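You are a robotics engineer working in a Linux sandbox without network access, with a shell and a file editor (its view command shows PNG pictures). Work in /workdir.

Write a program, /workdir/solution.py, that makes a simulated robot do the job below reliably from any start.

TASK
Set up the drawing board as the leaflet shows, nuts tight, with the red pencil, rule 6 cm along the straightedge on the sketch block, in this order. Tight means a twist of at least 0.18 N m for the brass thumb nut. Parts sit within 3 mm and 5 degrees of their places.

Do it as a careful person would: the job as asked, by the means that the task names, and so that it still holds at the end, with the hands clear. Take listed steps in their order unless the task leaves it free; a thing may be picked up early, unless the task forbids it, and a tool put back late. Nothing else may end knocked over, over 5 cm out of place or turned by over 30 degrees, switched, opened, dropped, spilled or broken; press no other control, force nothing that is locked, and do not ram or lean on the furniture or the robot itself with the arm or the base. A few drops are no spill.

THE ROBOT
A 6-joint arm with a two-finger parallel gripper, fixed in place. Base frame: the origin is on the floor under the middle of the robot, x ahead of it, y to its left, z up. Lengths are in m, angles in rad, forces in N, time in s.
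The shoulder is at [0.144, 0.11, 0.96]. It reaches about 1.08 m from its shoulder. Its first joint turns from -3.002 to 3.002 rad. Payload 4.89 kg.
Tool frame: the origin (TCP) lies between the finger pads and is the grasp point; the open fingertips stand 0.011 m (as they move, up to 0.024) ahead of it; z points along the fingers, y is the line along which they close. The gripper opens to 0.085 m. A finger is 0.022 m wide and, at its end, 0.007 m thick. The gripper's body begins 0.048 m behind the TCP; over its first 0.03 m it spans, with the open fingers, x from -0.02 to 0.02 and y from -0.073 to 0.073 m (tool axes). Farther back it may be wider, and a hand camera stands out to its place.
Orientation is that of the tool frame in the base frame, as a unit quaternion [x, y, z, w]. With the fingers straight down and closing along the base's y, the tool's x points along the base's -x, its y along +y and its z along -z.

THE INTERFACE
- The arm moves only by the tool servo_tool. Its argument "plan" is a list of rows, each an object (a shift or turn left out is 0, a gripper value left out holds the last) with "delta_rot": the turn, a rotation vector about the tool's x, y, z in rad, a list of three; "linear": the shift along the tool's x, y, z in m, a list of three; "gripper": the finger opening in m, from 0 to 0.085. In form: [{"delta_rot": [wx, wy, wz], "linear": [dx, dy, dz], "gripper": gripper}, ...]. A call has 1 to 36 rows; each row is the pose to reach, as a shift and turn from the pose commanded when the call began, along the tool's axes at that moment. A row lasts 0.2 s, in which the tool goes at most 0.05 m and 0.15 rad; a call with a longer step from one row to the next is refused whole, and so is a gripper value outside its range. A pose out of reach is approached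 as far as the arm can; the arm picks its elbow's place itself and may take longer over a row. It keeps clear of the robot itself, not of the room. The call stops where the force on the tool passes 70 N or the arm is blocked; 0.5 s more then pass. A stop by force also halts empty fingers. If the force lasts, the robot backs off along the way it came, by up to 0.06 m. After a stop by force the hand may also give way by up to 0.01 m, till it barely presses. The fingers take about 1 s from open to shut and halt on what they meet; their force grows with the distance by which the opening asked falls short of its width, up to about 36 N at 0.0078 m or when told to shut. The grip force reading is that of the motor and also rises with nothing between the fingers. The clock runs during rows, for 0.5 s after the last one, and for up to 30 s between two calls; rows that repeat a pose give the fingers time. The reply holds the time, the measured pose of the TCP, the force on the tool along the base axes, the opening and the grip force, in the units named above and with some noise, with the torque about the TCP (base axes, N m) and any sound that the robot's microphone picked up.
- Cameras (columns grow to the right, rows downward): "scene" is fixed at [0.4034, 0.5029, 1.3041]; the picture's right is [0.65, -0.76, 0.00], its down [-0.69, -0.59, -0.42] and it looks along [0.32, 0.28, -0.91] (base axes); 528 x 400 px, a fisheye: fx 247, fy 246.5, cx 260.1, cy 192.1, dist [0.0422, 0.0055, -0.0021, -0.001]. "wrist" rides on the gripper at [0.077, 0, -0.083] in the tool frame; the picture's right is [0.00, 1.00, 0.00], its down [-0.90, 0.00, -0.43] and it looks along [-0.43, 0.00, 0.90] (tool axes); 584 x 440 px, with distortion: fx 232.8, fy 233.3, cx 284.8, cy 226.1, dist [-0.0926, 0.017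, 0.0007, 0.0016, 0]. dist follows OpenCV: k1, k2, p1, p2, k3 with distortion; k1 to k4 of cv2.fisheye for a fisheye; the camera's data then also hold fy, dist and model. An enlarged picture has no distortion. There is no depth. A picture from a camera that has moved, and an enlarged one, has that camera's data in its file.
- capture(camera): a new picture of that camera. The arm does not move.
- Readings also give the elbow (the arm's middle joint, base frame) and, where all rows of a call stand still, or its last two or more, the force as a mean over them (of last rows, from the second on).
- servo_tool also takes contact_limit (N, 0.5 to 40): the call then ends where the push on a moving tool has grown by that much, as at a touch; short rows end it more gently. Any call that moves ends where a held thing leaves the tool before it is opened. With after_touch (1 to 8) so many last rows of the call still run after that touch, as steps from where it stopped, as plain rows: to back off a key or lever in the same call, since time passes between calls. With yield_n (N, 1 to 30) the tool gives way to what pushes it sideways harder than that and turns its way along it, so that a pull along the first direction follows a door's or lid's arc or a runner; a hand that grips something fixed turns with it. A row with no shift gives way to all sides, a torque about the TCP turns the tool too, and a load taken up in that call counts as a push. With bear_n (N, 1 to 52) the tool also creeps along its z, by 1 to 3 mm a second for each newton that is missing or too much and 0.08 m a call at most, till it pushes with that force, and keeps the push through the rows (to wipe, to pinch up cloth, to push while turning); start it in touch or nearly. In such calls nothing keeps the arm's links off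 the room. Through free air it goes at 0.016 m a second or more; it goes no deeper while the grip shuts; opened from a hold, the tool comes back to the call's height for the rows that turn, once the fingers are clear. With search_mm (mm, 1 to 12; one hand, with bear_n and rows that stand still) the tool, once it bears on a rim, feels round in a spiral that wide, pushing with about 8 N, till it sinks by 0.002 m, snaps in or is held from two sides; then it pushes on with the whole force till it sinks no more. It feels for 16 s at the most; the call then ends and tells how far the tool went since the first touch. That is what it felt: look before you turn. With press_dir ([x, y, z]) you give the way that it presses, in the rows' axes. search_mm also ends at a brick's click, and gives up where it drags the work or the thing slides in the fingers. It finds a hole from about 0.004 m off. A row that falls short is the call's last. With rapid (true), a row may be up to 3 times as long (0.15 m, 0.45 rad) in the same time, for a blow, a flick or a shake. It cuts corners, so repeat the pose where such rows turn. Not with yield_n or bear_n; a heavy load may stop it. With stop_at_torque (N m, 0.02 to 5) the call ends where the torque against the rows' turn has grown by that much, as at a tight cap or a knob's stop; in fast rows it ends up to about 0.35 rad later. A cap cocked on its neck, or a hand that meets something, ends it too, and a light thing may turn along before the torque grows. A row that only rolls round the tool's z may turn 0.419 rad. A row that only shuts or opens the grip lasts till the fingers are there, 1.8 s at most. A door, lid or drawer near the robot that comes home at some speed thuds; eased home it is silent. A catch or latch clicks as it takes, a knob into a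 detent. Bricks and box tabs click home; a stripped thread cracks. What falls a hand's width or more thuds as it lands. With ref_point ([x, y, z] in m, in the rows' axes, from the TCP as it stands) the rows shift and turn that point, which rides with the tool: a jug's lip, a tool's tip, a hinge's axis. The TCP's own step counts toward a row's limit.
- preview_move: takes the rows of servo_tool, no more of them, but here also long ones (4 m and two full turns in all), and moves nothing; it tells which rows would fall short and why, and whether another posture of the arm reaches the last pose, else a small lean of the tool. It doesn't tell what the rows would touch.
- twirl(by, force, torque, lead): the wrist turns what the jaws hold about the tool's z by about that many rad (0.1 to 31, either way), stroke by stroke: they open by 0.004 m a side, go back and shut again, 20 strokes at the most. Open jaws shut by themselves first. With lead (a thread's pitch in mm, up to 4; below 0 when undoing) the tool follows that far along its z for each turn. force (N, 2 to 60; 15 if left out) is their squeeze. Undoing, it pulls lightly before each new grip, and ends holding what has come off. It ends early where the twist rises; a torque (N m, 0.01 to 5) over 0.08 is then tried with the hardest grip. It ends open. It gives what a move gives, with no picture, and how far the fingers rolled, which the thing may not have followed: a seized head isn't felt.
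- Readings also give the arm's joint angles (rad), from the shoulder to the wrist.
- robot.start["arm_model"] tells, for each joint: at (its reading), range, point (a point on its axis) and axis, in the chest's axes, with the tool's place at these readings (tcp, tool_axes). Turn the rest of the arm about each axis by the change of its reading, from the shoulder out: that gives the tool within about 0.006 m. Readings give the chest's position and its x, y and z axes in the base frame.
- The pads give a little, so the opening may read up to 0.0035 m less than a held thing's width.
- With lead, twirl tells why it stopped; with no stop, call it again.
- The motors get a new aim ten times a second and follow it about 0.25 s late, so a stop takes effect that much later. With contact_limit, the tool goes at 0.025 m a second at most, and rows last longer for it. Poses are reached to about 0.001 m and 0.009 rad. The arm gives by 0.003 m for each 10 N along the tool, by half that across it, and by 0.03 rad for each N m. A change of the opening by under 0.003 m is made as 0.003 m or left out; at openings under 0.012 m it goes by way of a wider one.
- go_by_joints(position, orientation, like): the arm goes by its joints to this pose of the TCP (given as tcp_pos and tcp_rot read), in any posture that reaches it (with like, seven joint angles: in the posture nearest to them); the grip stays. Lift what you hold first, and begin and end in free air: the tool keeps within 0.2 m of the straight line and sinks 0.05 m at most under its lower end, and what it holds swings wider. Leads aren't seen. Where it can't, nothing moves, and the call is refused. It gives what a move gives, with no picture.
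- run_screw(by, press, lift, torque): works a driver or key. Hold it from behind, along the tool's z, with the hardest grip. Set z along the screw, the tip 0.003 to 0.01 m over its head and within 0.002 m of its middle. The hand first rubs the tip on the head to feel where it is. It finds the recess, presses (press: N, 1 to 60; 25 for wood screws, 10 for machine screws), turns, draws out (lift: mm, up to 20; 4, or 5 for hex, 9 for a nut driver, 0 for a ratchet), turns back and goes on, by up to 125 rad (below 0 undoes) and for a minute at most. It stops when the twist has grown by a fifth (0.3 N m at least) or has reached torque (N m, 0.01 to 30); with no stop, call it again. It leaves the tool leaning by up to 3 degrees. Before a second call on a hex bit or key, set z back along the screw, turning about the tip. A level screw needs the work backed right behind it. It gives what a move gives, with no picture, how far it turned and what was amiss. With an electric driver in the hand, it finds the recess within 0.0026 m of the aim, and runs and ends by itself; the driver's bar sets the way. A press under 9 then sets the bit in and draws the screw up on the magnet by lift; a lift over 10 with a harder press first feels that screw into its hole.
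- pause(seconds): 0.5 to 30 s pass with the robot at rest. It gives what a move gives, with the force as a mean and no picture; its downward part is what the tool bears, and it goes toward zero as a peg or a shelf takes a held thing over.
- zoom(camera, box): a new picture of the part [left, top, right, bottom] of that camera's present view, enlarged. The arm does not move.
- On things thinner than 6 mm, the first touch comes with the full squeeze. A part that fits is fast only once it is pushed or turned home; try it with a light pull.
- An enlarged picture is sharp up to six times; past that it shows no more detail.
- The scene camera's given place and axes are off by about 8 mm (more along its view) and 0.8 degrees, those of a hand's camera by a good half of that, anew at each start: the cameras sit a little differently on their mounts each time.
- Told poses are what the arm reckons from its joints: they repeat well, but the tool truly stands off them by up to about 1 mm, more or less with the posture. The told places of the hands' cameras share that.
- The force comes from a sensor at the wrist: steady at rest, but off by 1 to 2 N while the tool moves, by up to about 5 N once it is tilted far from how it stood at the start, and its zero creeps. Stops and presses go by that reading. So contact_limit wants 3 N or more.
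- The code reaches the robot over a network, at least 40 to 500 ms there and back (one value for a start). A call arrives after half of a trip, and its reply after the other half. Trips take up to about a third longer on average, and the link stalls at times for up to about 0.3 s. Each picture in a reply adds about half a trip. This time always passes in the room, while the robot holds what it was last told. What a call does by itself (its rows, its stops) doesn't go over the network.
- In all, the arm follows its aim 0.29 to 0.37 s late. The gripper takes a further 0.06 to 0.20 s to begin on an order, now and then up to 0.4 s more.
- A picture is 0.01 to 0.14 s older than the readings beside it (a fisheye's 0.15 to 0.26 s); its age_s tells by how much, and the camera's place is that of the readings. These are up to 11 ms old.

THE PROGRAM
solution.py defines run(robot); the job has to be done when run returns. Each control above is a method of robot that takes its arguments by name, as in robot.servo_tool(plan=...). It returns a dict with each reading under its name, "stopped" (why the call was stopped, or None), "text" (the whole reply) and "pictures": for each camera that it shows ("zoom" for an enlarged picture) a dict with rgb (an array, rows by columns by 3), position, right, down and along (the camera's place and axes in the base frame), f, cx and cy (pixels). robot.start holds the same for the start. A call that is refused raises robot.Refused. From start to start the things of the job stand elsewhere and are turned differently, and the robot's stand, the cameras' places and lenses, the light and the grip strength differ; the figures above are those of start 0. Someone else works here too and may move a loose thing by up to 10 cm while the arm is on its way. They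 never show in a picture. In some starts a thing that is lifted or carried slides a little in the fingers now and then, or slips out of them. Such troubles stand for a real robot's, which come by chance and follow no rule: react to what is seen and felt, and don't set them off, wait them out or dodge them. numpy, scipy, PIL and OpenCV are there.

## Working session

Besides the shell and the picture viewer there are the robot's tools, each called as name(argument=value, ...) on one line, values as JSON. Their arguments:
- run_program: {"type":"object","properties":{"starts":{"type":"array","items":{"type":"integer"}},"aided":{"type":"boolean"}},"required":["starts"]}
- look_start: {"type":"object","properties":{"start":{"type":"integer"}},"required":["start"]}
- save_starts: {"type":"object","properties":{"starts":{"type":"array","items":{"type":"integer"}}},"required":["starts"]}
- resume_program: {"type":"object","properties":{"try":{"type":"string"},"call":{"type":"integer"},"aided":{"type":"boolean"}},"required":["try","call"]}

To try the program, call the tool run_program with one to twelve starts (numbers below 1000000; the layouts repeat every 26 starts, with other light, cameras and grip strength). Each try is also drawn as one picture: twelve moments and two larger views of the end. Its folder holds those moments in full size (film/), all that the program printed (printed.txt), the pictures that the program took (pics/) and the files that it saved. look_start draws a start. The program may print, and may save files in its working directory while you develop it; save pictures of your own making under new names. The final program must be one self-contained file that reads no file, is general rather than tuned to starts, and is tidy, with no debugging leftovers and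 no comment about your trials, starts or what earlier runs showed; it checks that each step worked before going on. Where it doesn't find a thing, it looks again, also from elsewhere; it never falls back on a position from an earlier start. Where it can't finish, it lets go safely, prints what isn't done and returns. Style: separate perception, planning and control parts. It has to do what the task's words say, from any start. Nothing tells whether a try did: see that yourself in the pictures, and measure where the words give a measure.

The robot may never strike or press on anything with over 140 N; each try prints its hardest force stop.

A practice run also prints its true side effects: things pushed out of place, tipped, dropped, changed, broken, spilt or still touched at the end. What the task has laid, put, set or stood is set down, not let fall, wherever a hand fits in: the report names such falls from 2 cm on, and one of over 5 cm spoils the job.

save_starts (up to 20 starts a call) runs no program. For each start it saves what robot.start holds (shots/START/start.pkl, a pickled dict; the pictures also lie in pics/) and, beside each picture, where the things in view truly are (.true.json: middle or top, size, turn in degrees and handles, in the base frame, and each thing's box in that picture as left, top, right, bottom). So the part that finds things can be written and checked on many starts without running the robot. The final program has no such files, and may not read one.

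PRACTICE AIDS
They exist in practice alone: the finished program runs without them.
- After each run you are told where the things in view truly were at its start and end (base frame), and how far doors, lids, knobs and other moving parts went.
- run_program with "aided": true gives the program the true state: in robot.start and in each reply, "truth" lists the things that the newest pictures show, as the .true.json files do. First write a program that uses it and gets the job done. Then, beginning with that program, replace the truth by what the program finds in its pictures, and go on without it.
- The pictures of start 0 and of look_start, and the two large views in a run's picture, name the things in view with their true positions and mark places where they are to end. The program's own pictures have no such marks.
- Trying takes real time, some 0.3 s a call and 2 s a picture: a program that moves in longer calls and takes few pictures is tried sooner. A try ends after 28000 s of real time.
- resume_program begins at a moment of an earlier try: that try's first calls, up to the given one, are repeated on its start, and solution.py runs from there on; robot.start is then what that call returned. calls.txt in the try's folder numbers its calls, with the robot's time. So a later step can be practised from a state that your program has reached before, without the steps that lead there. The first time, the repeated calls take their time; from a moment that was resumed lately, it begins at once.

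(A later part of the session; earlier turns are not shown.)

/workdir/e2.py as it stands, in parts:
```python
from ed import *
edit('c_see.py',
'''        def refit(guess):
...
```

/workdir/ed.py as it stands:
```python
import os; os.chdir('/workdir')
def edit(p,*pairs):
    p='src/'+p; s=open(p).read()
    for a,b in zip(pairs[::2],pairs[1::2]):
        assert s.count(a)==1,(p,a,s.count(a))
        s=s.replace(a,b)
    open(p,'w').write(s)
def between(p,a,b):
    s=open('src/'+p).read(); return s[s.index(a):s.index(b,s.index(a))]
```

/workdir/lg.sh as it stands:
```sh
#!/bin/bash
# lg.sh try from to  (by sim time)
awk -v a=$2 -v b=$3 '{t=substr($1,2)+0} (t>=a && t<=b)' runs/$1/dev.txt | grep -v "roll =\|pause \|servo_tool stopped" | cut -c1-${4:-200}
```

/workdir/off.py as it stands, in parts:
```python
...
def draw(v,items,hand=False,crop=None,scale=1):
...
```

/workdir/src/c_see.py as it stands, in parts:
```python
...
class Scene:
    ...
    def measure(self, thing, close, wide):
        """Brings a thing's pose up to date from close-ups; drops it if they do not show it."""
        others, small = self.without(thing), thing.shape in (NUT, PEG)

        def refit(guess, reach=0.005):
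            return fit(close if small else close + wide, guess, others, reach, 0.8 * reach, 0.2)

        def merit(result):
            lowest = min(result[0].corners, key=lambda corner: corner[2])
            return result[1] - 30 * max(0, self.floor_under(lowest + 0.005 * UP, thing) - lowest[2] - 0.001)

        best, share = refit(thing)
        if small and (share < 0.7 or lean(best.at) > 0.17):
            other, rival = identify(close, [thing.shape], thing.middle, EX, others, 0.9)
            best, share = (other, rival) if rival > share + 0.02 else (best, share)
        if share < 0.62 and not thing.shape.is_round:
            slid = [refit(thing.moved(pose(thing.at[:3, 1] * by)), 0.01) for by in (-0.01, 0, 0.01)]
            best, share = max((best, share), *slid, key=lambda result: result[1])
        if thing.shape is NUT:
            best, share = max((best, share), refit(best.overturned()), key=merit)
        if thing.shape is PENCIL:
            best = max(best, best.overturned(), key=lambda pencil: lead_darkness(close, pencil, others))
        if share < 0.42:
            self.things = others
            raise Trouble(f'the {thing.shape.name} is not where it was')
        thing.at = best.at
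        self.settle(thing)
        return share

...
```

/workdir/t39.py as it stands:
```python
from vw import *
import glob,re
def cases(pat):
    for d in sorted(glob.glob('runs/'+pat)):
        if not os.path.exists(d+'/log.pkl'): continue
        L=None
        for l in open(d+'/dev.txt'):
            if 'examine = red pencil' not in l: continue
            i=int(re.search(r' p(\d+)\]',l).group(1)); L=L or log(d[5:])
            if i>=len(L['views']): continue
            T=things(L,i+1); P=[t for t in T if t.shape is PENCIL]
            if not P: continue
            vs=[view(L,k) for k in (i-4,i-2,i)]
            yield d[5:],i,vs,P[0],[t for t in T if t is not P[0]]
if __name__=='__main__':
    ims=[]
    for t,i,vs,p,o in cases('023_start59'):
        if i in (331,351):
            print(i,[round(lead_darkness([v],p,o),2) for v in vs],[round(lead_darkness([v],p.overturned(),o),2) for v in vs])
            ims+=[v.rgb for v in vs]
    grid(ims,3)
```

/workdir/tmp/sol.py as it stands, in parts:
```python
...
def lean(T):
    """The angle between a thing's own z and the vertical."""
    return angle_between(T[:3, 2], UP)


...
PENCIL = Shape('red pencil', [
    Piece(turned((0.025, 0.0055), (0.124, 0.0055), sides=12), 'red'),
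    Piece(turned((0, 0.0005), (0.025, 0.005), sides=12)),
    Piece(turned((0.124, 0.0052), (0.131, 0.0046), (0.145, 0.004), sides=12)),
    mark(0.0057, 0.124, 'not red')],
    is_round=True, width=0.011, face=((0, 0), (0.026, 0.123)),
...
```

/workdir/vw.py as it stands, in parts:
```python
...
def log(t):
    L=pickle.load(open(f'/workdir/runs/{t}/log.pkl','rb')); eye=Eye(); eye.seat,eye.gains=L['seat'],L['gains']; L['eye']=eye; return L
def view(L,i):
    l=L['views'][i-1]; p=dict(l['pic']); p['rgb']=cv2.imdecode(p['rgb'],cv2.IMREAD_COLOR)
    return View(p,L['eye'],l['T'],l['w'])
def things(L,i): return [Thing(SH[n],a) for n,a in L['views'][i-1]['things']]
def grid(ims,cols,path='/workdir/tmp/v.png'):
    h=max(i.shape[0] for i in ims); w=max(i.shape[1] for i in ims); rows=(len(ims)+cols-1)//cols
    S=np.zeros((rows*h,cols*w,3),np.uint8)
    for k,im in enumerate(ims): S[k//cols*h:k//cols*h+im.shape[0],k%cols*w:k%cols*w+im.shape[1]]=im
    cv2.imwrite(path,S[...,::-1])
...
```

```bash
cd /workdir && sed -i "s#if not os.path.exists(d+'/log.pkl'): continue#if not os.path.exists(d+'/log.pkl') or d[5:8]<'015': continue#" t39.py && python3 t40.py
```

```text
017_start27 264 lead [-0.01  0.06  0.04] other [0.99 1.21 0.95] | flank lead [0.09 0.17 0.24] other [0.04 0.36 0.07]
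017_start27 270 lead [-0.04  0.08  0.06] other [1.16 1.21 0.95] | flank lead [0.14 0.14 0.29] other [0.05 0.33 0.07]
017_start27 398 lead [0.86 1.17 1.35] other [ 0.1   0.03 -0.04] | flank lead [0.03 0.01 0.04] other [0.01 0.02 0.61]
017_start27 404 lead [0.87 1.18 1.41] other [ 0.17  0.06 -0.07] | flank lead [0.02 0.03 0.04] other [0.02 0.02 0.72]
017_start27 410 lead [0.88 1.16 1.35] other [ 0.09  0.07 -0.07] | flank lead [0.03 0.03 0.02] other [0.02 0.03 0.68]
017_start27 416 lead [0.93 1.18 1.28] other [ 0.07  0.05 -0.  ] | flank lead [0.02 0.02 0.03] other [0.01 0.03 0.52]
017_start27 422 lead [0.9  1.19 1.39] other [ 0.17  0.04 -0.  ] | flank lead [0.03 0.02 0.03] other [0.02 0.04 0.41]
017_start27 428 lead [0.89 1.11 1.35] other [ 0.16  0.04 -0.01] | flank lead [0.01 0.02 0.04] other [0.02 0.02 0.48]
017_start27 434 lead [0.86 1.24 1.4 ] other [ 0.16  0.04 -0.07] | flank lead [0.01 0.03 0.02] other [0.02 0.03 0.83]
017_start27 440 lead [0.9  1.21 1.35] other [ 0.11  0.05 -0.02] | flank lead [0.02 0.03 0.04] other [0.01 0.04 0.56]
017_start27 446 lead [0.92 1.22 1.31] other [ 0.13  0.05 -0.02] | flank lead [0.02 0.03 0.04] other [0.01 0.02 0.78]
017_start27 452 lead [0.99 1.18 1.36] other [ 0.09  0.06 -0.02] | flank lead [0.02 0.02 0.04] other [0.01 0.03 0.52]
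017_start27 458 lead [0.9  1.22 1.34] other [ 0.1   0.03 -0.04] | flank lead [0.02 0.02 0.04] other [0.02 0.03 0.76]
017_start27 464 lead [0.91 1.19 1.41] other [ 0.1   0.07 -0.07] | flank lead [0.02 0.02 0.04] other [0.01 0.02 0.79]
017_start27 470 lead [0.88 1.16 1.33] other [ 0.08  0.03 -0.05] | flank lead [0.02 0.03 0.03] other [0.02 0.03 0.76]
017_start27 476 lead [0.9  1.23 1.34] other [0.08 0.02 0.  ] | flank lead [0.02 0.02 0.04] other [0.01 0.02 0.58]
017_start27 482 lead [0.93 1.1  1.35] other [ 0.09  0.04 -0.03] | flank lead [0.01 0.02 0.02] other [0.01 0.03 0.47]
017_start27 488 lead [0.9  1.22 1.3 ] other [ 0.09  0.06 -0.09] | flank lead [0.02 0.01 0.03] other [0.02 0.04 0.96]
017_start27 494 lead [0.88 1.13 1.33] other [ 0.1   0.07 -0.04] | flank lead [0.03 0.01 0.03] other [0.02 0.02 0.72]
017_start27 500 lead [0.89 1.21 1.37] other [ 0.08  0.04 -0.01] | flank lead [0.02 0.02 0.03] other [0.02 0.02 0.54]
017_start27 506 lead [0.86 1.2  1.33] other [ 0.07  0.04 -0.01] | flank lead [0.03 0.02 0.04] other [0.01 0.02 0.46]
017_start27 512 lead [0.89 1.12 1.34] other [ 0.08  0.05 -0.01] | flank lead [0.02 0.02 0.04] other [0.04 0.02 0.52]
017_start27 518 lead [0.95 1.2  1.4 ] other [ 0.09  0.03 -0.05] | flank lead [0.01 0.02 0.02] other [0.01 0.03 0.93]
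017_start27 524 lead [0.84 1.24 1.33] other [ 0.09  0.04 -0.04] | flank lead [0.02 0.01 0.02] other [0.01 0.02 0.57]
017_start27 530 lead [0.88 1.26 1.38] other [0.11 0.05 0.03] | flank lead [0.03 0.03 0.03] other [0.01 0.03 0.47]
017_start27 536 lead [0.9  1.17 1.31] other [ 0.16  0.02 -0.06] | flank lead [0.03 0.02 0.04] other [0.01 0.02 0.46]
017_start27 557 lead [0.9  1.17 1.37] other [ 0.07  0.05 -0.06] | flank lead [0.03 0.01 0.04] other [0.03 0.02 0.71]
017_start27 563 lead [0.91 1.23 1.42] other [0.13 0.04 0.02] | flank lead [0.03 0.02 0.03] other [0.01 0.03 0.45]
017_start27 569 lead [0.89 1.2  1.34] other [0.18 0.03 0.01] | flank lead [0.01 0.01 0.03] other [0.01 0.02 0.48]
017_start27 575 lead [0.86 1.18 1.36] other [ 0.14 -0.01 -0.02] | flank lead [0.04 0.02 0.04] other [0.02 0.04 0.58]
017_start27 581 lead [0.92 1.2  1.41] other [ 0.15  0.03 -0.05] | flank lead [0.01 0.03 0.03] other [0.01 0.03 0.83]
017_start27 587 lead [0.89 1.2  1.33] other [ 0.14  0.07 -0.02] | flank lead [0.02 0.01 0.03] other [0.02 0.02 0.57]
017_start27 593 lead [0.86 1.15 1.38] other [ 0.08  0.04 -0.05] | flank lead [0.02 0.02 0.03] other [0.01 0.02 1.  ]
017_start27 599 lead [0.84 1.14 1.32] other [ 0.09  0.04 -0.01] | flank lead [0.02 0.02 0.03] other [0.01 0.03 0.72]
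017_start27 605 lead [0.88 1.21 1.31] other [ 0.07  0.06 -0.05] | flank lead [0.02 0.02 0.03] other [0.02 0.02 0.8 ]
017_start27 611 lead [0.89 1.2  1.32] other [ 0.09  0.03 -0.02] | flank lead [0.02 0.01 0.02] other [0.01 0.03 0.53]
017_start27 617 lead [0.92 1.24 1.37] other [0.08 0.02 0.  ] | flank lead [0.02 0.01 0.04] other [0.02 0.04 0.53]
017_start27 623 lead [0.93 1.19 1.27] other [ 0.09  0.01 -0.06] | flank lead [0.01 0.03 0.03] other [0.01 0.03 0.87]
017_start27 629 lead [0.91 1.11 1.36] other [ 0.11  0.03 -0.06] | flank lead [0.02 0.02 0.03] other [0.02 0.03 0.74]
017_start27 635 lead [0.91 1.18 1.36] other [0.08 0.02 0.01] | flank lead [0.03 0.01 0.04] other [0.02 0.03 0.64]
017_start27 641 lead [0.9  1.19 1.35] other [ 0.1   0.03 -0.  ] | flank lead [0.02 0.03 0.03] other [0.01 0.03 0.75]
017_start27 647 lead [0.91 1.18 1.36] other [ 0.11  0.06 -0.05] | flank lead [0.03 0.02 0.04] other [0.02 0.03 0.79]
017_start27 653 lead [0.9  1.17 1.33] other [ 0.08  0.06 -0.05] | flank lead [0.03 0.02 0.03] other [0.01 0.03 0.84]
017_start27 659 lead [0.89 1.19 1.35] other [ 0.09  0.04 -0.03] | flank lead [0.02 0.03 0.03] other [0.02 0.03 0.76]
017_start27 665 lead [0.89 1.22 1.37] other [ 0.1   0.05 -0.02] | flank lead [0.02 0.03 0.03] other [0.01 0.03 0.84]
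017_start27 671 lead [0.86 1.23 1.37] other [ 0.08  0.03 -0.03] | flank lead [0.01 0.03 0.03] other [0.03 0.03 0.77]
017_start27 677 lead [0.84 1.19 1.33] other [ 0.15  0.05 -0.03] | flank lead [0.01 0.02 0.03] other [0.01 0.03 0.92]
017_start27 683 lead [0.84 1.14 1.39] other [ 0.17  0.07 -0.04] | flank lead [0.03 0.03 0.04] other [0.01 0.03 0.8 ]
017_start27 689 lead [0.93 1.23 1.31] other [ 0.07  0.04 -0.04] | flank lead [0.03 0.02 0.03] other [0.02 0.03 0.69]
017_start27 695 lead [0.85 1.18 1.4 ] other [ 0.08  0.04 -0.03] | flank lead [0.02 0.02 0.02] other [0.01 0.02 0.71]
017_start27 716 lead [0.88 1.12 1.36] other [ 0.08  0.06 -0.04] | flank lead [0.03 0.02 0.03] other [0.02 0.03 0.81]
017_start27 722 lead [0.88 1.2  1.36] other [ 0.09  0.04 -0.06] | flank lead [0.02 0.03 0.04] other [0.02 0.02 0.78]
017_start27 728 lead [0.95 1.24 1.41] other [ 0.08  0.06 -0.04] | flank lead [0.03 0.02 0.04] other [0.01 0.02 0.91]
017_start27 734 lead [0.9  1.23 1.37] other [ 0.1   0.05 -0.01] | flank lead [0.02 0.03 0.03] other [0.01 0.02 0.74]
017_start27 740 lead [0.87 1.22 1.33] other [ 0.06  0.06 -0.02] | flank lead [0.02 0.02 0.02] other [0.02 0.03 0.65]
017_start27 746 lead [0.9  1.15 1.32] other [ 0.09  0.03 -0.02] | flank lead [0.02 0.03 0.03] other [0.01 0.04 0.67]
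017_start27 752 lead [0.95 1.16 1.33] other [ 0.12  0.04 -0.02] | flank lead [0.01 0.02 0.03] other [0.01 0.02 0.47]
017_start27 758 lead [0.88 1.15 1.37] other [ 0.18  0.04 -0.05] | flank lead [0.03 0.02 0.03] other [0.01 0.03 0.56]
017_start27 764 lead [0.94 1.22 1.36] other [ 0.12  0.06 -0.02] | flank lead [0.01 0.02 0.03] other [0.01 0.02 0.73]
017_start27 770 lead [0.98 1.22 1.32] other [0.1  0.02 0.  ] | flank lead [0.02 0.02 0.03] other [0.02 0.04 0.78]
017_start27 776 lead [0.96 1.16 1.33] other [ 0.1   0.05 -0.04] | flank lead [0.03 0.02 0.02] other [0.01 0.02 0.53]
017_start27 782 lead [0.95 1.19 1.39] other [ 0.1   0.03 -0.01] | flank lead [0.03 0.03 0.03] other [0.01 0.03 0.56]
017_start27 788 lead [0.88 1.18 1.35] other [ 0.11  0.02 -0.03] | flank lead [0.02 0.04 0.03] other [0.02 0.04 0.78]
017_start27 794 lead [0.87 1.19 1.38] other [ 0.08  0.04 -0.04] | flank lead [0.03 0.02 0.03] other [0.02 0.04 0.69]
017_start27 800 lead [0.94 1.19 1.37] other [0.08 0.05 0.02] | flank lead [0.02 0.03 0.04] other [0.01 0.02 0.5 ]
017_start27 806 lead [0.94 1.19 1.25] other [ 0.13  0.06 -0.05] | flank lead [0.02 0.02 0.02] other [0.01 0.03 0.94]
017_start27 812 lead [0.86 1.24 1.34] other [ 0.08  0.06 -0.03] | flank lead [0.01 0.03 0.03] other [0.02 0.01 0.41]
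017_start27 818 lead [0.92 1.17 1.43] other [ 0.08  0.03 -0.04] | flank lead [0.02 0.02 0.04] other [0.01 0.04 0.68]
017_start27 824 lead [0.88 1.23 1.37] other [ 0.1   0.05 -0.03] | flank lead [0.02 0.04 0.03] other [0.02 0.04 0.79]
017_start27 830 lead [0.87 1.16 1.37] other [ 0.21  0.06 -0.04] | flank lead [0.02 0.01 0.03] other [0.01 0.02 0.75]
017_start27 836 lead [0.93 1.21 1.32] other [ 0.13  0.04 -0.06] | flank lead [0.03 0.02 0.03] other [0.01 0.02 0.6 ]
017_start27 842 lead [0.83 1.27 1.33] other [ 0.14  0.03 -0.04] | flank lead [0.02 0.02 0.03] other [0.01 0.03 0.54]
017_start27 848 lead [0.89 1.21 1.33] other [ 0.1   0.05 -0.08] | flank lead [0.01 0.03 0.04] other [0.01 0.05 0.67]
017_start27 854 lead [0.91 1.17 1.35] other [ 0.12  0.07 -0.08] | flank lead [0.02 0.02 0.04] other [0.01 0.02 0.65]
017_start27 875 lead [1.06 1.28 1.34] other [ 0.06 -0.05  0.01] | flank lead [0.02 0.12 0.03] other [0.01 1.2  0.2 ]
017_start27 881 lead [0.95 1.2  1.33] other [ 0.11  0.04 -0.01] | flank lead [0.02 0.02 0.03] other [0.01 0.02 0.48]
017_start27 887 lead [0.87 1.19 1.37] other [ 0.08  0.06 -0.04] | flank lead [0.02 0.02 0.02] other [0.01 0.03 0.65]
017_start27 893 lead [0.89 1.18 1.33] other [ 0.08  0.05 -0.07] | flank lead [0.01 0.02 0.04] other [0.02 0.03 0.84]
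017_start27 899 lead [0.89 1.18 1.37] other [ 0.1   0.02 -0.01] | flank lead [0.01 0.01 0.03] other [0.01 0.03 0.52]
017_start27 905 lead [0.88 1.24 1.36] other [0.1  0.01 0.02] | flank lead [0.01 0.01 0.03] other [0.02 0.04 0.52]
017_start27 911 lead [0.9  1.26 1.35] other [ 0.11  0.02 -0.06] | flank lead [0.02 0.02 0.03] other [0.02 0.04 1.01]
017_start27 917 lead [0.88 1.25 1.35] other [ 0.11  0.03 -0.04] | flank lead [0.02 0.03 0.04] other [0.01 0.03 0.72]
017_start27 923 lead [0.9  1.2  1.35] other [ 0.09  0.03 -0.01] | flank lead [0.02 0.02 0.03] other [0.01 0.02 0.67]
017_start27 929 lead [0.94 1.23 1.4 ] other [ 0.14  0.05 -0.04] | flank lead [0.01 0.03 0.03] other [0.01 0.02 0.86]
017_start27 935 lead [0.91 1.22 1.41] other [ 0.08  0.03 -0.01] | flank lead [0.02 0.01 0.03] other [0.02 0.02 0.64]
017_start27 941 lead [0.92 1.25 1.29] other [ 0.15  0.04 -0.07] | flank lead [0.01 0.02 0.03] other [0.01 0.02 0.52]
017_start27 947 lead [0.92 1.18 1.32] other [ 0.13  0.05 -0.06] | flank lead [0.01 0.02 0.02] other [0.02 0.03 0.86]
017_start27 953 lead [0.93 1.22 1.36] other [ 0.1   0.06 -0.06] | flank lead [0.02 0.02 0.03] other [0.03 0.04 0.74]
017_start27 959 lead [0.97 1.27 1.33] other [ 0.07  0.03 -0.01] | flank lead [0.02 0.03 0.04] other [0.01 0.01 0.76]
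017_start27 965 lead [0.9  1.17 1.34] other [ 0.09  0.04 -0.04] | flank lead [0.02 0.02 0.04] other [0.01 0.04 0.55]
017_start27 971 lead [0.92 1.19 1.39] other [0.09 0.05 0.01] | flank lead [0.02 0.01 0.02] other [0.01 0.04 0.48]
017_start27 977 lead [0.91 1.23 1.38] other [ 0.13  0.03 -0.  ] | flank lead [0.03 0.02 0.03] other [0.01 0.04 0.49]
017_start27 983 lead [0.94 1.22 1.36] other [ 0.07  0.06 -0.05] | flank lead [0.02 0.01 0.03] other [0.02 0.03 0.6 ]
017_start27 989 lead [0.94 1.17 1.36] other [ 0.15  0.03 -0.07] | flank lead [0.02 0.03 0.03] other [0.   0.03 0.58]
017_start27 995 lead [0.85 1.3  1.28] other [ 0.09  0.04 -0.  ] | flank lead [0.02 0.02 0.03] other [0.01 0.02 0.51]
017_start27 1001 lead [0.9  1.25 1.44] other [ 0.1   0.05 -0.05] | flank lead [0.02 0.03 0.03] other [0.02 0.04 0.66]
017_start27 1007 lead [0.97 1.22 1.34] other [ 0.1   0.05 -0.06] | flank lead [0.02 0.03 0.03] other [0.02 0.02 0.67]
017_start27 1013 lead [0.91 1.16 1.34] other [ 0.1   0.04 -0.03] | flank lead [0.02 0.01 0.03] other [0.01 0.02 0.73]
017_start27 1034 lead [0.9  1.19 1.33] other [ 0.09  0.02 -0.01] | flank lead [0.02 0.01 0.03] other [0.01 0.02 0.68]
017_start27 1040 lead [0.9  1.19 1.37] other [ 0.09  0.03 -0.03] | flank lead [0.02 0.02 0.03] other [0.01 0.04 0.58]
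017_start27 1046 lead [0.88 1.17 1.3 ] other [ 0.12  0.06 -0.03] | flank lead [0.03 0.02 0.03] other [0.02 0.03 0.68]
017_start27 1052 lead [0.87 1.16 1.38] other [ 0.07  0.02 -0.02] | flank lead [0.02 0.02 0.03] other [0.01 0.02 0.45]
017_start27 1058 lead [0.89 1.22 1.36] other [ 0.09  0.03 -0.03] | flank lead [0.03 0.03 0.03] other [0.01 0.02 0.7 ]
017_start27 1064 lead [0.95 1.21 1.34] other [ 0.05  0.05 -0.03] | flank lead [0.01 0.03 0.04] other [0.01 0.04 0.54]
017_start27 1070 lead [0.87 1.22 1.32] other [ 0.11  0.05 -0.01] | flank lead [0.02 0.03 0.04] other [0.01 0.04 0.71]
017_start27 1076 lead [0.9  1.17 1.37] other [ 0.1   0.03 -0.04] | flank lead [0.02 0.03 0.03] other [0.02 0.02 0.62]
017_start27 1082 lead [0.9  1.23 1.38] other [ 0.11  0.03 -0.02] | flank lead [0.01 0.02 0.04] other [0.02 0.03 0.57]
017_start27 1088 lead [0.93 1.21 1.36] other [ 0.19  0.05 -0.04] | flank lead [0.03 0.02 0.03] other [0.02 0.03 0.87]
017_start27 1094 lead [0.9  1.23 1.39] other [ 0.09  0.03 -0.03] | flank lead [0.02 0.02 0.04] other [0.01 0.02 0.61]
017_start27 1100 lead [0.86 1.18 1.41] other [ 0.09  0.05 -0.01] | flank lead [0.02 0.03 0.05] other [0.01 0.03 0.73]
017_start27 1106 lead [0.92 1.26 1.39] other [ 0.09  0.05 -0.03] | flank lead [0.02 0.03 0.03] other [0.03 0.04 0.41]
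017_start27 1112 lead [0.83 1.24 1.43] other [ 0.07  0.02 -0.04] | flank lead [0.02 0.03 0.03] other [0.02 0.02 0.89]
017_start27 1118 lead [0.87 1.23 1.35] other [ 0.11  0.04 -0.03] | flank lead [0.03 0.01 0.03] other [0.01 0.02 0.82]
017_start27 1124 lead [0.87 1.24 1.34] other [0.18 0.01 0.01] | flank lead [0.02 0.03 0.03] other [0.01 0.03 0.83]
017_start27 1130 lead [0.91 1.19 1.41] other [ 0.08  0.06 -0.01] | flank lead [0.02 0.02 0.03] other [0.02 0.04 0.48]
017_start27 1136 lead [0.89 1.18 1.36] other [ 0.07  0.02 -0.02] | flank lead [0.02 0.02 0.04] other [0.01 0.04 0.48]
017_start27 1142 lead [0.86 1.19 1.3 ] other [ 0.06  0.04 -0.01] | flank lead [0.03 0.02 0.04] other [0.02 0.05 0.61]
017_start27 1148 lead [0.9  1.2  1.32] other [ 0.07  0.04 -0.06] | flank lead [0.01 0.02 0.03] other [0.01 0.04 0.73]
017_start27 1154 lead [0.89 1.16 1.43] other [ 0.09  0.04 -0.07] | flank lead [0.02 0.02 0.04] other [0.02 0.03 0.7 ]
017_start27 1160 lead [0.88 1.24 1.38] other [ 0.1   0.01 -0.04] | flank lead [0.04 0.02 0.03] other [0.01 0.04 0.44]
017_start27 1166 lead [0.87 1.23 1.34] other [ 0.08  0.05 -0.01] | flank lead [0.01 0.02 0.03] other [0.01 0.02 0.69]
017_start27 1172 lead [0.93 1.23 1.33] other [ 0.07  0.03 -0.01] | flank lead [0.02 0.02 0.03] other [0.02 0.02 0.63]
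017_start27 1193 lead [0.89 1.21 1.34] other [ 0.11  0.03 -0.  ] | flank lead [0.02 0.02 0.04] other [0.01 0.03 0.53]
017_start27 1199 lead [0.91 1.2  1.31] other [ 0.12  0.04 -0.04] | flank lead [0.02 0.02 0.03] other [0.02 0.02 0.66]
017_start27 1205 lead [0.92 1.24 1.44] other [ 0.1   0.06 -0.04] | flank lead [0.03 0.02 0.04] other [0.03 0.02 0.66]
017_start27 1211 lead [0.91 1.21 1.36] other [ 0.08  0.05 -0.02] | flank lead [0.01 0.02 0.04] other [0.02 0.02 0.68]
017_start27 1217 lead [0.87 1.25 1.35] other [ 0.11  0.07 -0.03] | flank lead [0.03 0.01 0.03] other [0.01 0.03 0.71]
017_start27 1223 lead [0.87 1.21 1.35] other [ 0.11  0.07 -0.06] | flank lead [0.03 0.02 0.03] other [0.02 0.04 0.7 ]
017_start27 1229 lead [0.91 1.19 1.36] other [ 0.11  0.03 -0.05] | flank lead [0.02 0.03 0.03] other [0.02 0.02 0.82]
< truncated lines 130-138 >
....03] other [0.01 0.03 0.6 ]
017_start27 1289 lead [0.88 1.15 1.39] other [ 0.13  0.05 -0.01] | flank lead [0.02 0.03 0.04] other [0.01 0.02 0.8 ]
017_start27 1295 lead [0.88 1.22 1.41] other [ 0.1   0.04 -0.01] | flank lead [0.01 0.02 0.03] other [0.01 0.07 0.72]
017_start27 1301 lead [0.96 1.17 1.36] other [ 0.09  0.01 -0.03] | flank lead [0.01 0.04 0.03] other [0.01 0.03 0.41]
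017_start27 1307 lead [0.88 1.14 1.34] other [ 0.08  0.01 -0.01] | flank lead [0.01 0.02 0.03] other [0.02 0.04 0.53]
017_start27 1313 lead [0.92 1.19 1.35] other [ 0.08  0.06 -0.06] | flank lead [0.03 0.01 0.03] other [0.01 0.02 0.66]
017_start27 1319 lead [0.91 1.27 1.33] other [ 0.07  0.04 -0.05] | flank lead [0.01 0.01 0.03] other [0.02 0.02 0.66]
017_start27 1325 lead [0.81 1.23 1.31] other [ 0.1   0.   -0.01] | flank lead [0.03 0.02 0.03] other [0.02 0.04 0.52]
017_start27 1331 lead [0.9  1.17 1.29] other [ 0.18  0.04 -0.06] | flank lead [0.02 0.03 0.04] other [0.02 0.03 0.94]
017_start27 1352 lead [0.94 1.16 1.34] other [ 0.1   0.05 -0.03] | flank lead [0.02 0.03 0.03] other [0.02 0.02 0.82]
017_start27 1358 lead [0.98 1.17 1.4 ] other [ 0.08  0.05 -0.02] | flank lead [0.02 0.03 0.03] other [0.01 0.04 0.68]
017_start27 1364 lead [0.87 1.2  1.38] other [ 0.12  0.06 -0.02] | flank lead [0.02 0.02 0.03] other [0.02 0.02 0.51]
017_start27 1370 lead [0.93 1.18 1.32] other [ 0.16  0.05 -0.04] | flank lead [0.02 0.02 0.04] other [0.01 0.03 0.69]
017_start27 1376 lead [0.88 1.2  1.33] other [ 0.07  0.07 -0.03] | flank lead [0.02 0.01 0.03] other [0.01 0.02 0.66]
017_start27 1382 lead [0.92 1.24 1.36] other [ 0.08  0.02 -0.03] | flank lead [0.01 0.02 0.03] other [0.03 0.02 0.6 ]
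017_start27 1388 lead [0.85 1.24 1.31] other [ 0.15  0.02 -0.03] | flank lead [0.02 0.02 0.03] other [0.02 0.02 0.73]
017_start27 1394 lead [0.93 1.18 1.36] other [ 0.12  0.06 -0.01] | flank lead [0.03 0.02 0.04] other [0.02 0.03 0.7 ]
017_start27 1400 lead [0.9  1.24 1.35] other [0.16 0.05 0.01] | flank lead [0.02 0.02 0.02] other [0.01 0.02 0.67]
017_start27 1406 lead [0.9  1.25 1.43] other [ 0.16  0.04 -0.05] | flank lead [0.02 0.03 0.04] other [0.01 0.02 0.74]
017_start27 1412 lead [0.95 1.26 1.36] other [0.11 0.02 0.01] | flank lead [0.03 0.01 0.03] other [0.02 0.03 0.48]
017_start27 1418 lead [0.88 1.21 1.35] other [ 0.1   0.02 -0.04] | flank lead [0.01 0.03 0.03] other [0.02 0.02 0.7 ]
017_start27 1424 lead [0.89 1.23 1.36] other [ 0.13  0.04 -0.01] | flank lead [0.02 0.03 0.02] other [0.02 0.05 0.74]
017_start27 1430 lead [0.97 1.25 1.38] other [ 0.13  0.07 -0.04] | flank lead [0.02 0.01 0.03] other [0.01 0.02 0.69]
017_start27 1436 lead [0.88 1.15 1.34] other [ 0.08  0.05 -0.04] | flank lead [0.01 0.02 0.03] other [0.01 0.02 0.67]
017_start27 1442 lead [0.88 1.18 1.34] other [ 0.08  0.04 -0.04] | flank lead [0.03 0.02 0.03] other [0.01 0.03 0.59]
017_start27 1448 lead [0.91 1.18 1.34] other [ 0.07  0.06 -0.04] | flank lead [0.02 0.03 0.02] other [0.01 0.02 0.56]
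017_start27 1454 lead [0.95 1.21 1.37] other [ 0.09  0.03 -0.02] | flank lead [0.03 0.02 0.03] other [0.01 0.02 0.54]
017_start27 1460 lead [0.89 1.14 1.35] other [ 0.14  0.03 -0.05] | flank lead [0.02 0.01 0.04] other [0.02 0.02 0.83]
017_start27 1466 lead [0.9  1.2  1.32] other [ 0.22  0.05 -0.03] | flank lead [0.01 0.02 0.02] other [0.02 0.03 0.69]
017_start27 1472 lead [0.98 1.23 1.34] other [ 0.09  0.07 -0.04] | flank lead [0.01 0.01 0.02] other [0.01 0.02 0.89]
017_start27 1478 lead [0.84 1.2  1.36] other [ 0.13  0.06 -0.04] | flank lead [0.01 0.02 0.02] other [0.01 0.03 0.7 ]
017_start27 1484 lead [0.91 1.2  1.34] other [ 0.12  0.04 -0.04] | flank lead [0.02 0.02 0.03] other [0.03 0.02 0.68]
017_start27 1490 lead [0.85 1.23 1.33] other [ 0.12  0.03 -0.05] | flank lead [0.02 0.03 0.03] other [0.02 0.02 0.89]
017_start27 1511 lead [0.9  1.19 1.41] other [ 0.08  0.03 -0.06] | flank lead [0.01 0.03 0.03] other [0.02 0.02 0.72]
017_start27 1517 lead [0.93 1.14 1.32] other [ 0.08  0.03 -0.01] | flank lead [0.02 0.03 0.04] other [0.02 0.02 0.81]
017_start27 1523 lead [0.9  1.18 1.34] other [ 0.17  0.09 -0.04] | flank lead [0.02 0.02 0.03] other [0.01 0.03 0.74]
017_start27 1529 lead [0.92 1.2  1.41] other [ 0.18  0.03 -0.05] | flank lead [0.02 0.03 0.04] other [0.02 0.02 0.53]
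017_start27 1535 lead [0.92 1.22 1.37] other [0.13 0.03 0.  ] | flank lead [0.01 0.02 0.04] other [0.01 0.03 0.62]
017_start27 1541 lead [0.79 1.25 1.38] other [ 0.07  0.04 -0.08] | flank lead [0.02 0.01 0.03] other [0.02 0.04 0.69]
017_start27 1547 lead [0.99 1.17 1.33] other [ 0.04 -0.12 -0.07] | flank lead [0.02 0.03 0.04] other [0.01 0.04 0.5 ]
017_start27 1553 lead [0.86 1.24 1.31] other [ 0.06  0.05 -0.03] | flank lead [0.01 0.02 0.04] other [0.01 0.03 0.65]
017_start27 1559 lead [0.89 1.26 1.4 ] other [ 0.09 -0.   -0.04] | flank lead [0.03 0.02 0.03] other [0.01 0.02 0.71]
017_start27 1565 lead [1.02 1.25 1.37] other [ 0.13  0.04 -0.01] | flank lead [0.01 0.02 0.04] other [0.01 0.02 0.75]
017_start27 1571 lead [0.86 1.18 1.44] other [ 0.1   0.02 -0.02] | flank lead [0.02 0.03 0.03] other [0.02 0.03 0.66]
017_start27 1577 lead [0.9  1.19 1.43] other [0.1  0.04 0.  ] | flank lead [0.03 0.02 0.03] other [0.02 0.03 0.47]
017_start27 1583 lead [0.92 1.19 1.38] other [ 0.08  0.02 -0.03] | flank lead [0.02 0.02 0.04] other [0.02 0.03 0.42]
017_start27 1589 lead [0.88 1.18 1.36] other [ 0.18  0.03 -0.05] | flank lead [0.02 0.02 0.04] other [0.01 0.04 0.78]
017_start27 1595 lead [0.93 1.24 1.37] other [ 0.08  0.04 -0.04] | flank lead [0.02 0.01 0.03] other [0.02 0.03 0.76]
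017_start27 1601 lead [0.94 1.21 1.35] other [ 0.11  0.05 -0.04] | flank lead [0.03 0.01 0.03] other [0.01 0.02 0.77]
017_start27 1607 lead [0.93 1.16 1.4 ] other [ 0.12  0.05 -0.04] | flank lead [0.01 0.02 0.03] other [0.01 0.02 0.76]
017_start27 1613 lead [0.85 1.17 1.44] other [0.11 0.06 0.  ] | flank lead [0.02 0.02 0.02] other [0.01 0.03 0.5 ]
017_start27 1619 lead [0.9  1.23 1.35] other [ 0.13  0.04 -0.04] | flank lead [0.03 0.04 0.04] other [0.01 0.03 0.51]
017_start27 1625 lead [0.9  1.23 1.41] other [ 0.11  0.06 -0.03] | flank lead [0.02 0.03 0.03] other [0.02 0.03 0.74]
017_start27 1631 lead [0.94 1.26 1.3 ] other [ 0.13  0.05 -0.03] | flank lead [0.01 0.02 0.04] other [0.02 0.02 0.48]
017_start27 1637 lead [0.9  1.22 1.38] other [ 0.12  0.02 -0.  ] | flank lead [0.02 0.02 0.04] other [0.02 0.03 0.8 ]
017_start27 1643 lead [0.95 1.23 1.39] other [ 0.1   0.07 -0.04] | flank lead [0.03 0.01 0.03] other [0.01 0.02 0.56]
017_start29 317 lead [ 0.02 -0.03  0.04] other [0.47 0.74] | flank lead [0.15 0.31 0.08] other [0.13 0.07]
017_start29 323 lead [ 0.01 -0.03  0.06] other [0.58 0.69] | flank lead [0.11 0.38 0.08] other [0.14 0.06]
017_start29 334 lead [-0.    0.07  0.06] other [0.9  0.43 0.47] | flank lead [0.1  0.06 0.11] other [0.07 0.02 0.04]
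017_start29 340 lead [0.   0.04 0.06] other [0.42 0.87 0.46] | flank lead [0.12 0.06 0.17] other [0.03 0.06 0.02]
017_start31 274 lead [ 0.01 -0.02 -0.04] other [0.86 0.54 0.83] | flank lead [0.05 0.16 0.08] other [0.04 0.04 0.04]
017_start31 280 lead [ 0.01 -0.03 -0.05] other [0.82 0.45 0.87] | flank lead [0.07 0.09 0.16] other [0.05 0.05 0.04]
017_start31 288 lead [ 0.02 -0.    0.02] other [0.69 0.64 0.89] | flank lead [0.1  0.2  0.06] other [0.01 0.05 0.02]
017_start31 294 lead [0.03 0.   0.01] other [0.7  0.63 0.91] | flank lead [0.09 0.18 0.06] other [0.02 0.06 0.02]
017_start31 302 lead [0.03 0.   0.03] other [0.71 0.64 0.81] | flank lead [0.09 0.19 0.07] other [0.02 0.05 0.03]
017_start31 308 lead [ 0.02 -0.01  0.03] other [0.71 0.66 0.81] | flank lead [0.1  0.18 0.07] other [0.02 0.05 0.03]
017_start31 316 lead [0.05 0.05 0.03] other [0.73 0.65 0.87] | flank lead [0.12 0.18 0.08] other [0.02 0.05 0.02]
017_start31 322 lead [0.04 0.02 0.03] other [0.77 0.67 0.87] | flank lead [0.11 0.17 0.09] other [0.02 0.05 0.02]
017_start31 330 lead [ 0.02 -0.01  0.01] other [0.69 0.61 0.86] | flank lead [0.09 0.18 0.04] other [0.01 0.04 0.03]
017_start31 336 lead [ 0.05 -0.01  0.01] other [0.67 0.64 0.85] | flank lead [0.12 0.21 0.11] other [0.03 0.05 0.03]
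017_start31 344 lead [0.02 0.01 0.01] other [0.66 0.62 0.83] | flank lead [0.12 0.17 0.03] other [0.02 0.05 0.03]
017_start31 350 lead [ 0.04 -0.    0.03] other [0.65 0.7  0.83] | flank lead [0.14 0.26 0.08] other [0.01 0.05 0.02]
017_start31 358 lead [0.04 0.01 0.03] other [0.64 0.63 0.9 ] | flank lead [0.13 0.24 0.08] other [0.02 0.05 0.02]
017_start31 364 lead [ 0.03 -0.01  0.03] other [0.7  0.63 0.77] | flank lead [0.12 0.22 0.05] other [0.01 0.05 0.02]
017_start31 372 lead [ 0.03 -0.    0.02] other [0.68 0.62 0.88] | flank lead [0.11 0.24 0.05] other [0.02 0.05 0.02]
017_start31 378 lead [0.03 0.02 0.02] other [0.73 0.67 0.81] | flank lead [0.12 0.22 0.09] other [0.02 0.06 0.02]
017_start31 386 lead [ 0.02  0.15 -0.  ] other [0.65 0.84 0.51] | flank lead [0.1  0.12 0.12] other [0.05 0.04 0.03]
017_start31 392 lead [0.03 0.08 0.01] other [0.65 0.8  0.51] | flank lead [0.09 0.12 0.13] other [0.03 0.03 0.02]
017_start36 291 lead [0.48 0.65] other [0.02 0.12 0.  ] | flank lead [0.05 0.07] other [0.28 0.24 0.12]
017_start36 297 lead [0.47 0.67] other [0.02 0.03 0.01] | flank lead [0.04 0.09] other [0.18 0.23 0.13]
018_start37 473 lead [1.05 0.86 0.49] other [-0.06  0.08  0.08] | flank lead [0.01 0.02 0.02] other [0.22 0.19 0.16]
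018_start37 479 lead [1.04 0.84 0.5 ] other [-0.01  0.11  0.07] | flank lead [0.01 0.01 0.02] other [0.18 0.19 0.15]
018_start37 490 lead [0.81 0.72 0.84] other [ 0.01  0.03 -0.01] | flank lead [0.01 0.06 0.04] other [0.27 0.23 0.2 ]
018_start37 496 lead [0.83 0.78 0.73] other [0.   0.05 0.02] | flank lead [0.01 0.08 0.04] other [0.28 0.21 0.18]
018_start37 622 lead [0.71 0.36 0.6 ] other [0.08 0.09 0.11] | flank lead [0.02 0.15 0.05] other [0.15 0.1  0.07]
018_start37 628 lead [0.37 0.48] other [0.09 0.06 0.11] | flank lead [0.02 0.14 0.07] other [0.18 0.15 0.08]
018_start37 636 lead [0.88 0.72 0.89] other [0.01 0.04 0.02] | flank lead [0.01 0.05 0.04] other [0.25 0.34 0.17]
018_start37 642 lead [0.91 0.7  0.87] other [0.01 0.03 0.01] | flank lead [0.01 0.05 0.03] other [0.26 0.33 0.14]
018_start37 771 lead [0.17 0.46] other [ 0.13 -0.05 -0.  ] | flank lead [0.1  0.08] other [0.11 0.3  0.1 ]
018_start37 777 lead [0.22 0.61] other [ 0.12 -0.03  0.02] | flank lead [0.15 0.08] other [0.12 0.31 0.1 ]
018_start37 931 lead [0.24 0.2 ] other [0.04 0.05 0.12] | flank lead [0.14 0.11] other [0.11 0.23 0.12]
018_start37 937 lead [0.14 0.76] other [ 0.15 -0.03  0.05] | flank lead [0.15 0.08] other [0.13 0.25 0.12]
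018_start37 976 lead [0.76 0.94 0.56] other [0.07 0.02] | flank lead [0.03 0.12 0.02] other [0.28 0.27]
018_start37 982 lead [0.79 1.03 0.57] other [0.05 0.07] | flank lead [0.02 0.09 0.03] other [0.42 0.31]
018_start37 990 lead [0.87 0.66 0.79] other [0.02 0.02 0.02] | flank lead [0.02 0.04 0.06] other [0.29 0.27 0.15]
018_start37 996 lead [0.82 0.66 0.9 ] other [0.01 0.02 0.03] | flank lead [0.01 0.02 0.04] other [0.29 0.28 0.11]
023_start53 292 lead [0.45 0.25 0.66] other [ 0.16 -0.02 -0.06] | flank lead [0.04 0.02 0.03] other [0.25 0.15 0.4 ]
023_start53 298 lead [0.5  0.25 0.74] other [ 0.15 -0.05 -0.07] | flank lead [0.03 0.02 0.04] other [0.24 0.17 0.42]
023_start53 309 lead [1.14 0.85 1.16] other [0.14 0.02 0.23] | flank lead [0.07 0.04 0.04] other [0.23 0.13 0.32]
023_start53 315 lead [1.14 0.78 1.1 ] other [0.21 0.03 0.17] | flank lead [0.05 0.03 0.03] other [0.23 0.14 0.38]
023_start54 316 lead [0.27 0.7  0.1 ] other [0.04 0.05] | flank lead [0.03 0.04 0.04] other [0.44 0.32]
023_start54 322 lead [0.25 0.68 0.14] other [0.03 0.06] | flank lead [0.03 0.05 0.06] other [0.41 0.31]
023_start54 333 lead [0.42 0.22] other [0.05 0.03] | flank lead [0.03 0.04 0.1 ] other [0.63 0.61]
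023_start54 339 lead [0.38 0.49] other [0.04 0.02] | flank lead [0.03 0.05 0.12] other [0.62 0.58]
023_start54 347 lead [0.73 0.69 0.84] other [0.02 0.   0.24] | flank lead [0.02 0.05 0.05] other [0.41 0.1  0.22]
023_start54 353 lead [0.73 0.74 0.8 ] other [ 0.05 -0.01  0.22] | flank lead [0.02 0.02 0.06] other [0.46 0.16 0.18]
023_start55 384 lead [0.37 0.42 0.11] other [ 0.04 -0.03  0.03] | flank lead [0.04 0.02 0.05] other [0.26 0.21]
023_start55 390 lead [0.38 0.43 0.1 ] other [ 0.06 -0.06  0.02] | flank lead [0.05 0.05 0.04] other [0.28 0.25]
023_start55 401 lead [0.49 0.68 0.54] other [0.03 0.01 0.03] | flank lead [0.01 0.01 0.01] other [0.21 0.55 0.11]
023_start55 407 lead [0.46 0.56 0.54] other [ 0.01 -0.    0.02] | flank lead [0.02 0.01 0.01] other [0.21 0.54 0.11]
023_start57 332 lead [0.56 0.82 0.35] other [0.02 0.18 0.01] | flank lead [0.01 0.   0.03] other [0.19 0.2  0.06]
023_start57 338 lead [0.53 0.74 0.38] other [0.02 0.16 0.01] | flank lead [0.01 0.01 0.04] other [0.19 0.21 0.06]
023_start57 349 lead [0.29 0.53] other [0.05 0.   0.01] | flank lead [0.04 0.06] other [0.28 0.25 0.13]
023_start57 355 lead [0.33 0.5 ] other [ 0.07  0.02 -0.01] | flank lead [0.03 0.08] other [0.24 0.23 0.12]
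023_start59 300 lead [0.85 0.68 0.86] other [-0.    0.04  0.11] | flank lead [0.09 0.08 0.04] other [0.19 0.32 0.34]
023_start59 306 lead [0.9  0.65 0.87] other [0.01 0.02 0.16] | flank lead [0.06 0.07 0.04] other [0.18 0.31 0.36]
023_start59 317 lead [0.94 1.03 1.09] other [0.01 0.02 0.28] | flank lead [0.01 0.03 0.03] other [0.35 0.39 0.45]
023_start59 323 lead [1.   1.04 1.16] other [0.01 0.04 0.28] | flank lead [0.01 0.03 0.02] other [0.33 0.32 0.46]
023_start59 371 lead [] other [0.37 0.02] | flank lead [] other [0.43 0.46]
023_start59 377 lead [] other [0.3  0.02] | flank lead [] other [0.43 0.48]
023_start59 429 lead [] other [-0.01  0.03] | flank lead [] other [0.42 0.41]
023_start59 435 lead [] other [-0.01  0.02] | flank lead [] other [0.43 0.49]
023_start59 512 lead [] other [0.03 0.01 0.01] | flank lead [] other [0.85 0.05 0.42]
023_start59 518 lead [] other [0.05 0.01 0.01] | flank lead [] other [0.76 0.08 0.44]
023_start59 525 lead [] other [-0.    0.02] | flank lead [] other [0.95 0.01 0.01]
023_start59 531 lead [] other [0.02 0.03 0.01] | flank lead [] other [0.02 0.77 0.01]
023_start60 260 lead [0.96 0.85 1.06] other [0.01 0.01 0.03] | flank lead [0.02 0.06 0.05] other [0.48 0.85 0.27]
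023_start60 266 lead [1.05 0.9  1.05] other [0.04 0.02 0.02] | flank lead [0.01 0.02 0.03] other [0.38 0.33 0.8 ]
023_start60 277 lead [0.23 0.24] other [0.03 0.03 0.23] | flank lead [0.06 0.05] other [0.2  0.27 0.2 ]
023_start60 283 lead [0.29 0.21] other [0.01 0.01 0.02] | flank lead [0.04 0.06] other [0.21 0.26 0.2 ]
164
up 017_start29 460 [0.25 0.15 0.35] [0.01 0.01 0.11]
up 017_start29 586 [0.81 0.18 0.33] [0.02 0.01 0.11]
up 021_start37 19 [0.09 0.46 0.08] [0.2  0.29 0.47]
up 022_start15 231 [0.24 0.12] [0.2  0.35]
up 023_start59 331 [0.08 0.77] [0.41 0.28]
up 023_start59 351 [0.15 0.42] [0.4  0.18]
up 023_start59 537 [0.61] [0.17]
[0.0097 0.0123 0.0156 0.2321]
```

```bash
cd /workdir && python3 - <<'E'
from ed import *
edit('c_see.py',"        if thing.shape is PENCIL:\n            best = max(best","        if thing.shape is PENCIL and lean(best.at) > 0.3:\n            best = max(best")
E
./lg.sh 023_start59 1842 2130 150 | grep -v track_b | head -24; python3 - <<'E'
import sys; sys.argv=['x']
from vw import *
ims=[]
for t,i in (('023_start59',367),('023_start59',371),('023_start59',379),('023_start56',52),('023_start56',54),('023_start56',56)):
    L=log(t); v=view(L,i); ims.append(draw(v,things(L,i+1)))
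grid(ims,3)
E
```

```text
[1842 c833 p352] touch = False [0.7803 0.1326 0.8731]
[1844 c834 p352] rule_line > 
[1861 c847 p361] examine = straightedge [-0.4 -0.6  5. ] lean 0.0 yaw -179.8 s0.66
[1877 c855 p365] survey = red pencil [ 129.  -222.6   15.1] lean 27.6 yaw -1.4
[1877 c855 p365] return_pencil > 
[1891 c864 p371] examine = red pencil [ 131.7 -223.    14.8] lean 26.8 yaw -9.5 s0.82
[1904 c873 p377] examine = red pencil [ 131.8 -222.8   14.9] lean 26.7 yaw -4.2 s0.84
[1904 c873 p377] take > slope 27>0 open 0.025 yaw 44>-0 grasp [  0.    0.  107.2]
[1916 c878 p378] touch = False [0.7644 0.1041 0.8701]
[1920 c880 p378] take = red pencil [ 132.3 -223.2   14.9] lean 26.7 yaw 44.2 s0.86 w 0.0112 load [ -0.3803   0.     106.8446]
[1920 c880 p378] park > red pencil [ 131.2 -224.5  -16.1] lean 0.0 yaw -0.2
[1926 c882 p379] regard s0.54 shift [ 0.1346 -0.2132 -0.1192] turn [0. 0. 0.]
[1933 c885 p379] touch = True red pencil [ 131.6 -224.7   35.1] lean 0.1 yaw -0.1
[1933 c886 p380] regard s0.49 shift [-0.1943 -0.1146 -0.1103] turn [ 0.  -0.1  0. ]
[1940 c890 p380] touch = True red pencil [ 132.1 -224.1   35.2] lean 0.1 yaw -0.1
[1940 c891 p381] regard s0.6 shift [-0.3445  0.131   0.0039] turn [-0.  -0.2 -0. ]
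[1948 c895 p381] touch = True red pencil [ 130.7 -223.3   35.2] lean 0.2 yaw -0.1
[1948 c896 p382] regard s0.63 shift [0.018  0.1363 0.2689] turn [-0. -0. -0.]
[1954 c899 p382] touch = True red pencil [ 130.  -224.9   35. ] lean 0.5 yaw -0.1
[1954 c900 p383] regard s0.52 shift [ 0.1931 -0.1555 -0.2452] turn [0.  0.1 0. ]
[1960 c903 p383] touch = True red pencil [ 131.  -225.5   35.3] lean 0.2 yaw -0.7
[1960 c904 p384] regard s0.6 shift [0.0474 0.0162 0.3365] turn [-0.  0.  0.]
[1966 c907 p384] touch = True red pencil [ 132.3 -224.9   35. ] lean 0.2 yaw -0.1
[1966 c908 p385] regard s0.58 shift [-0.0914  0.0639  0.1729] turn [-0.  -0.1  0. ]
```

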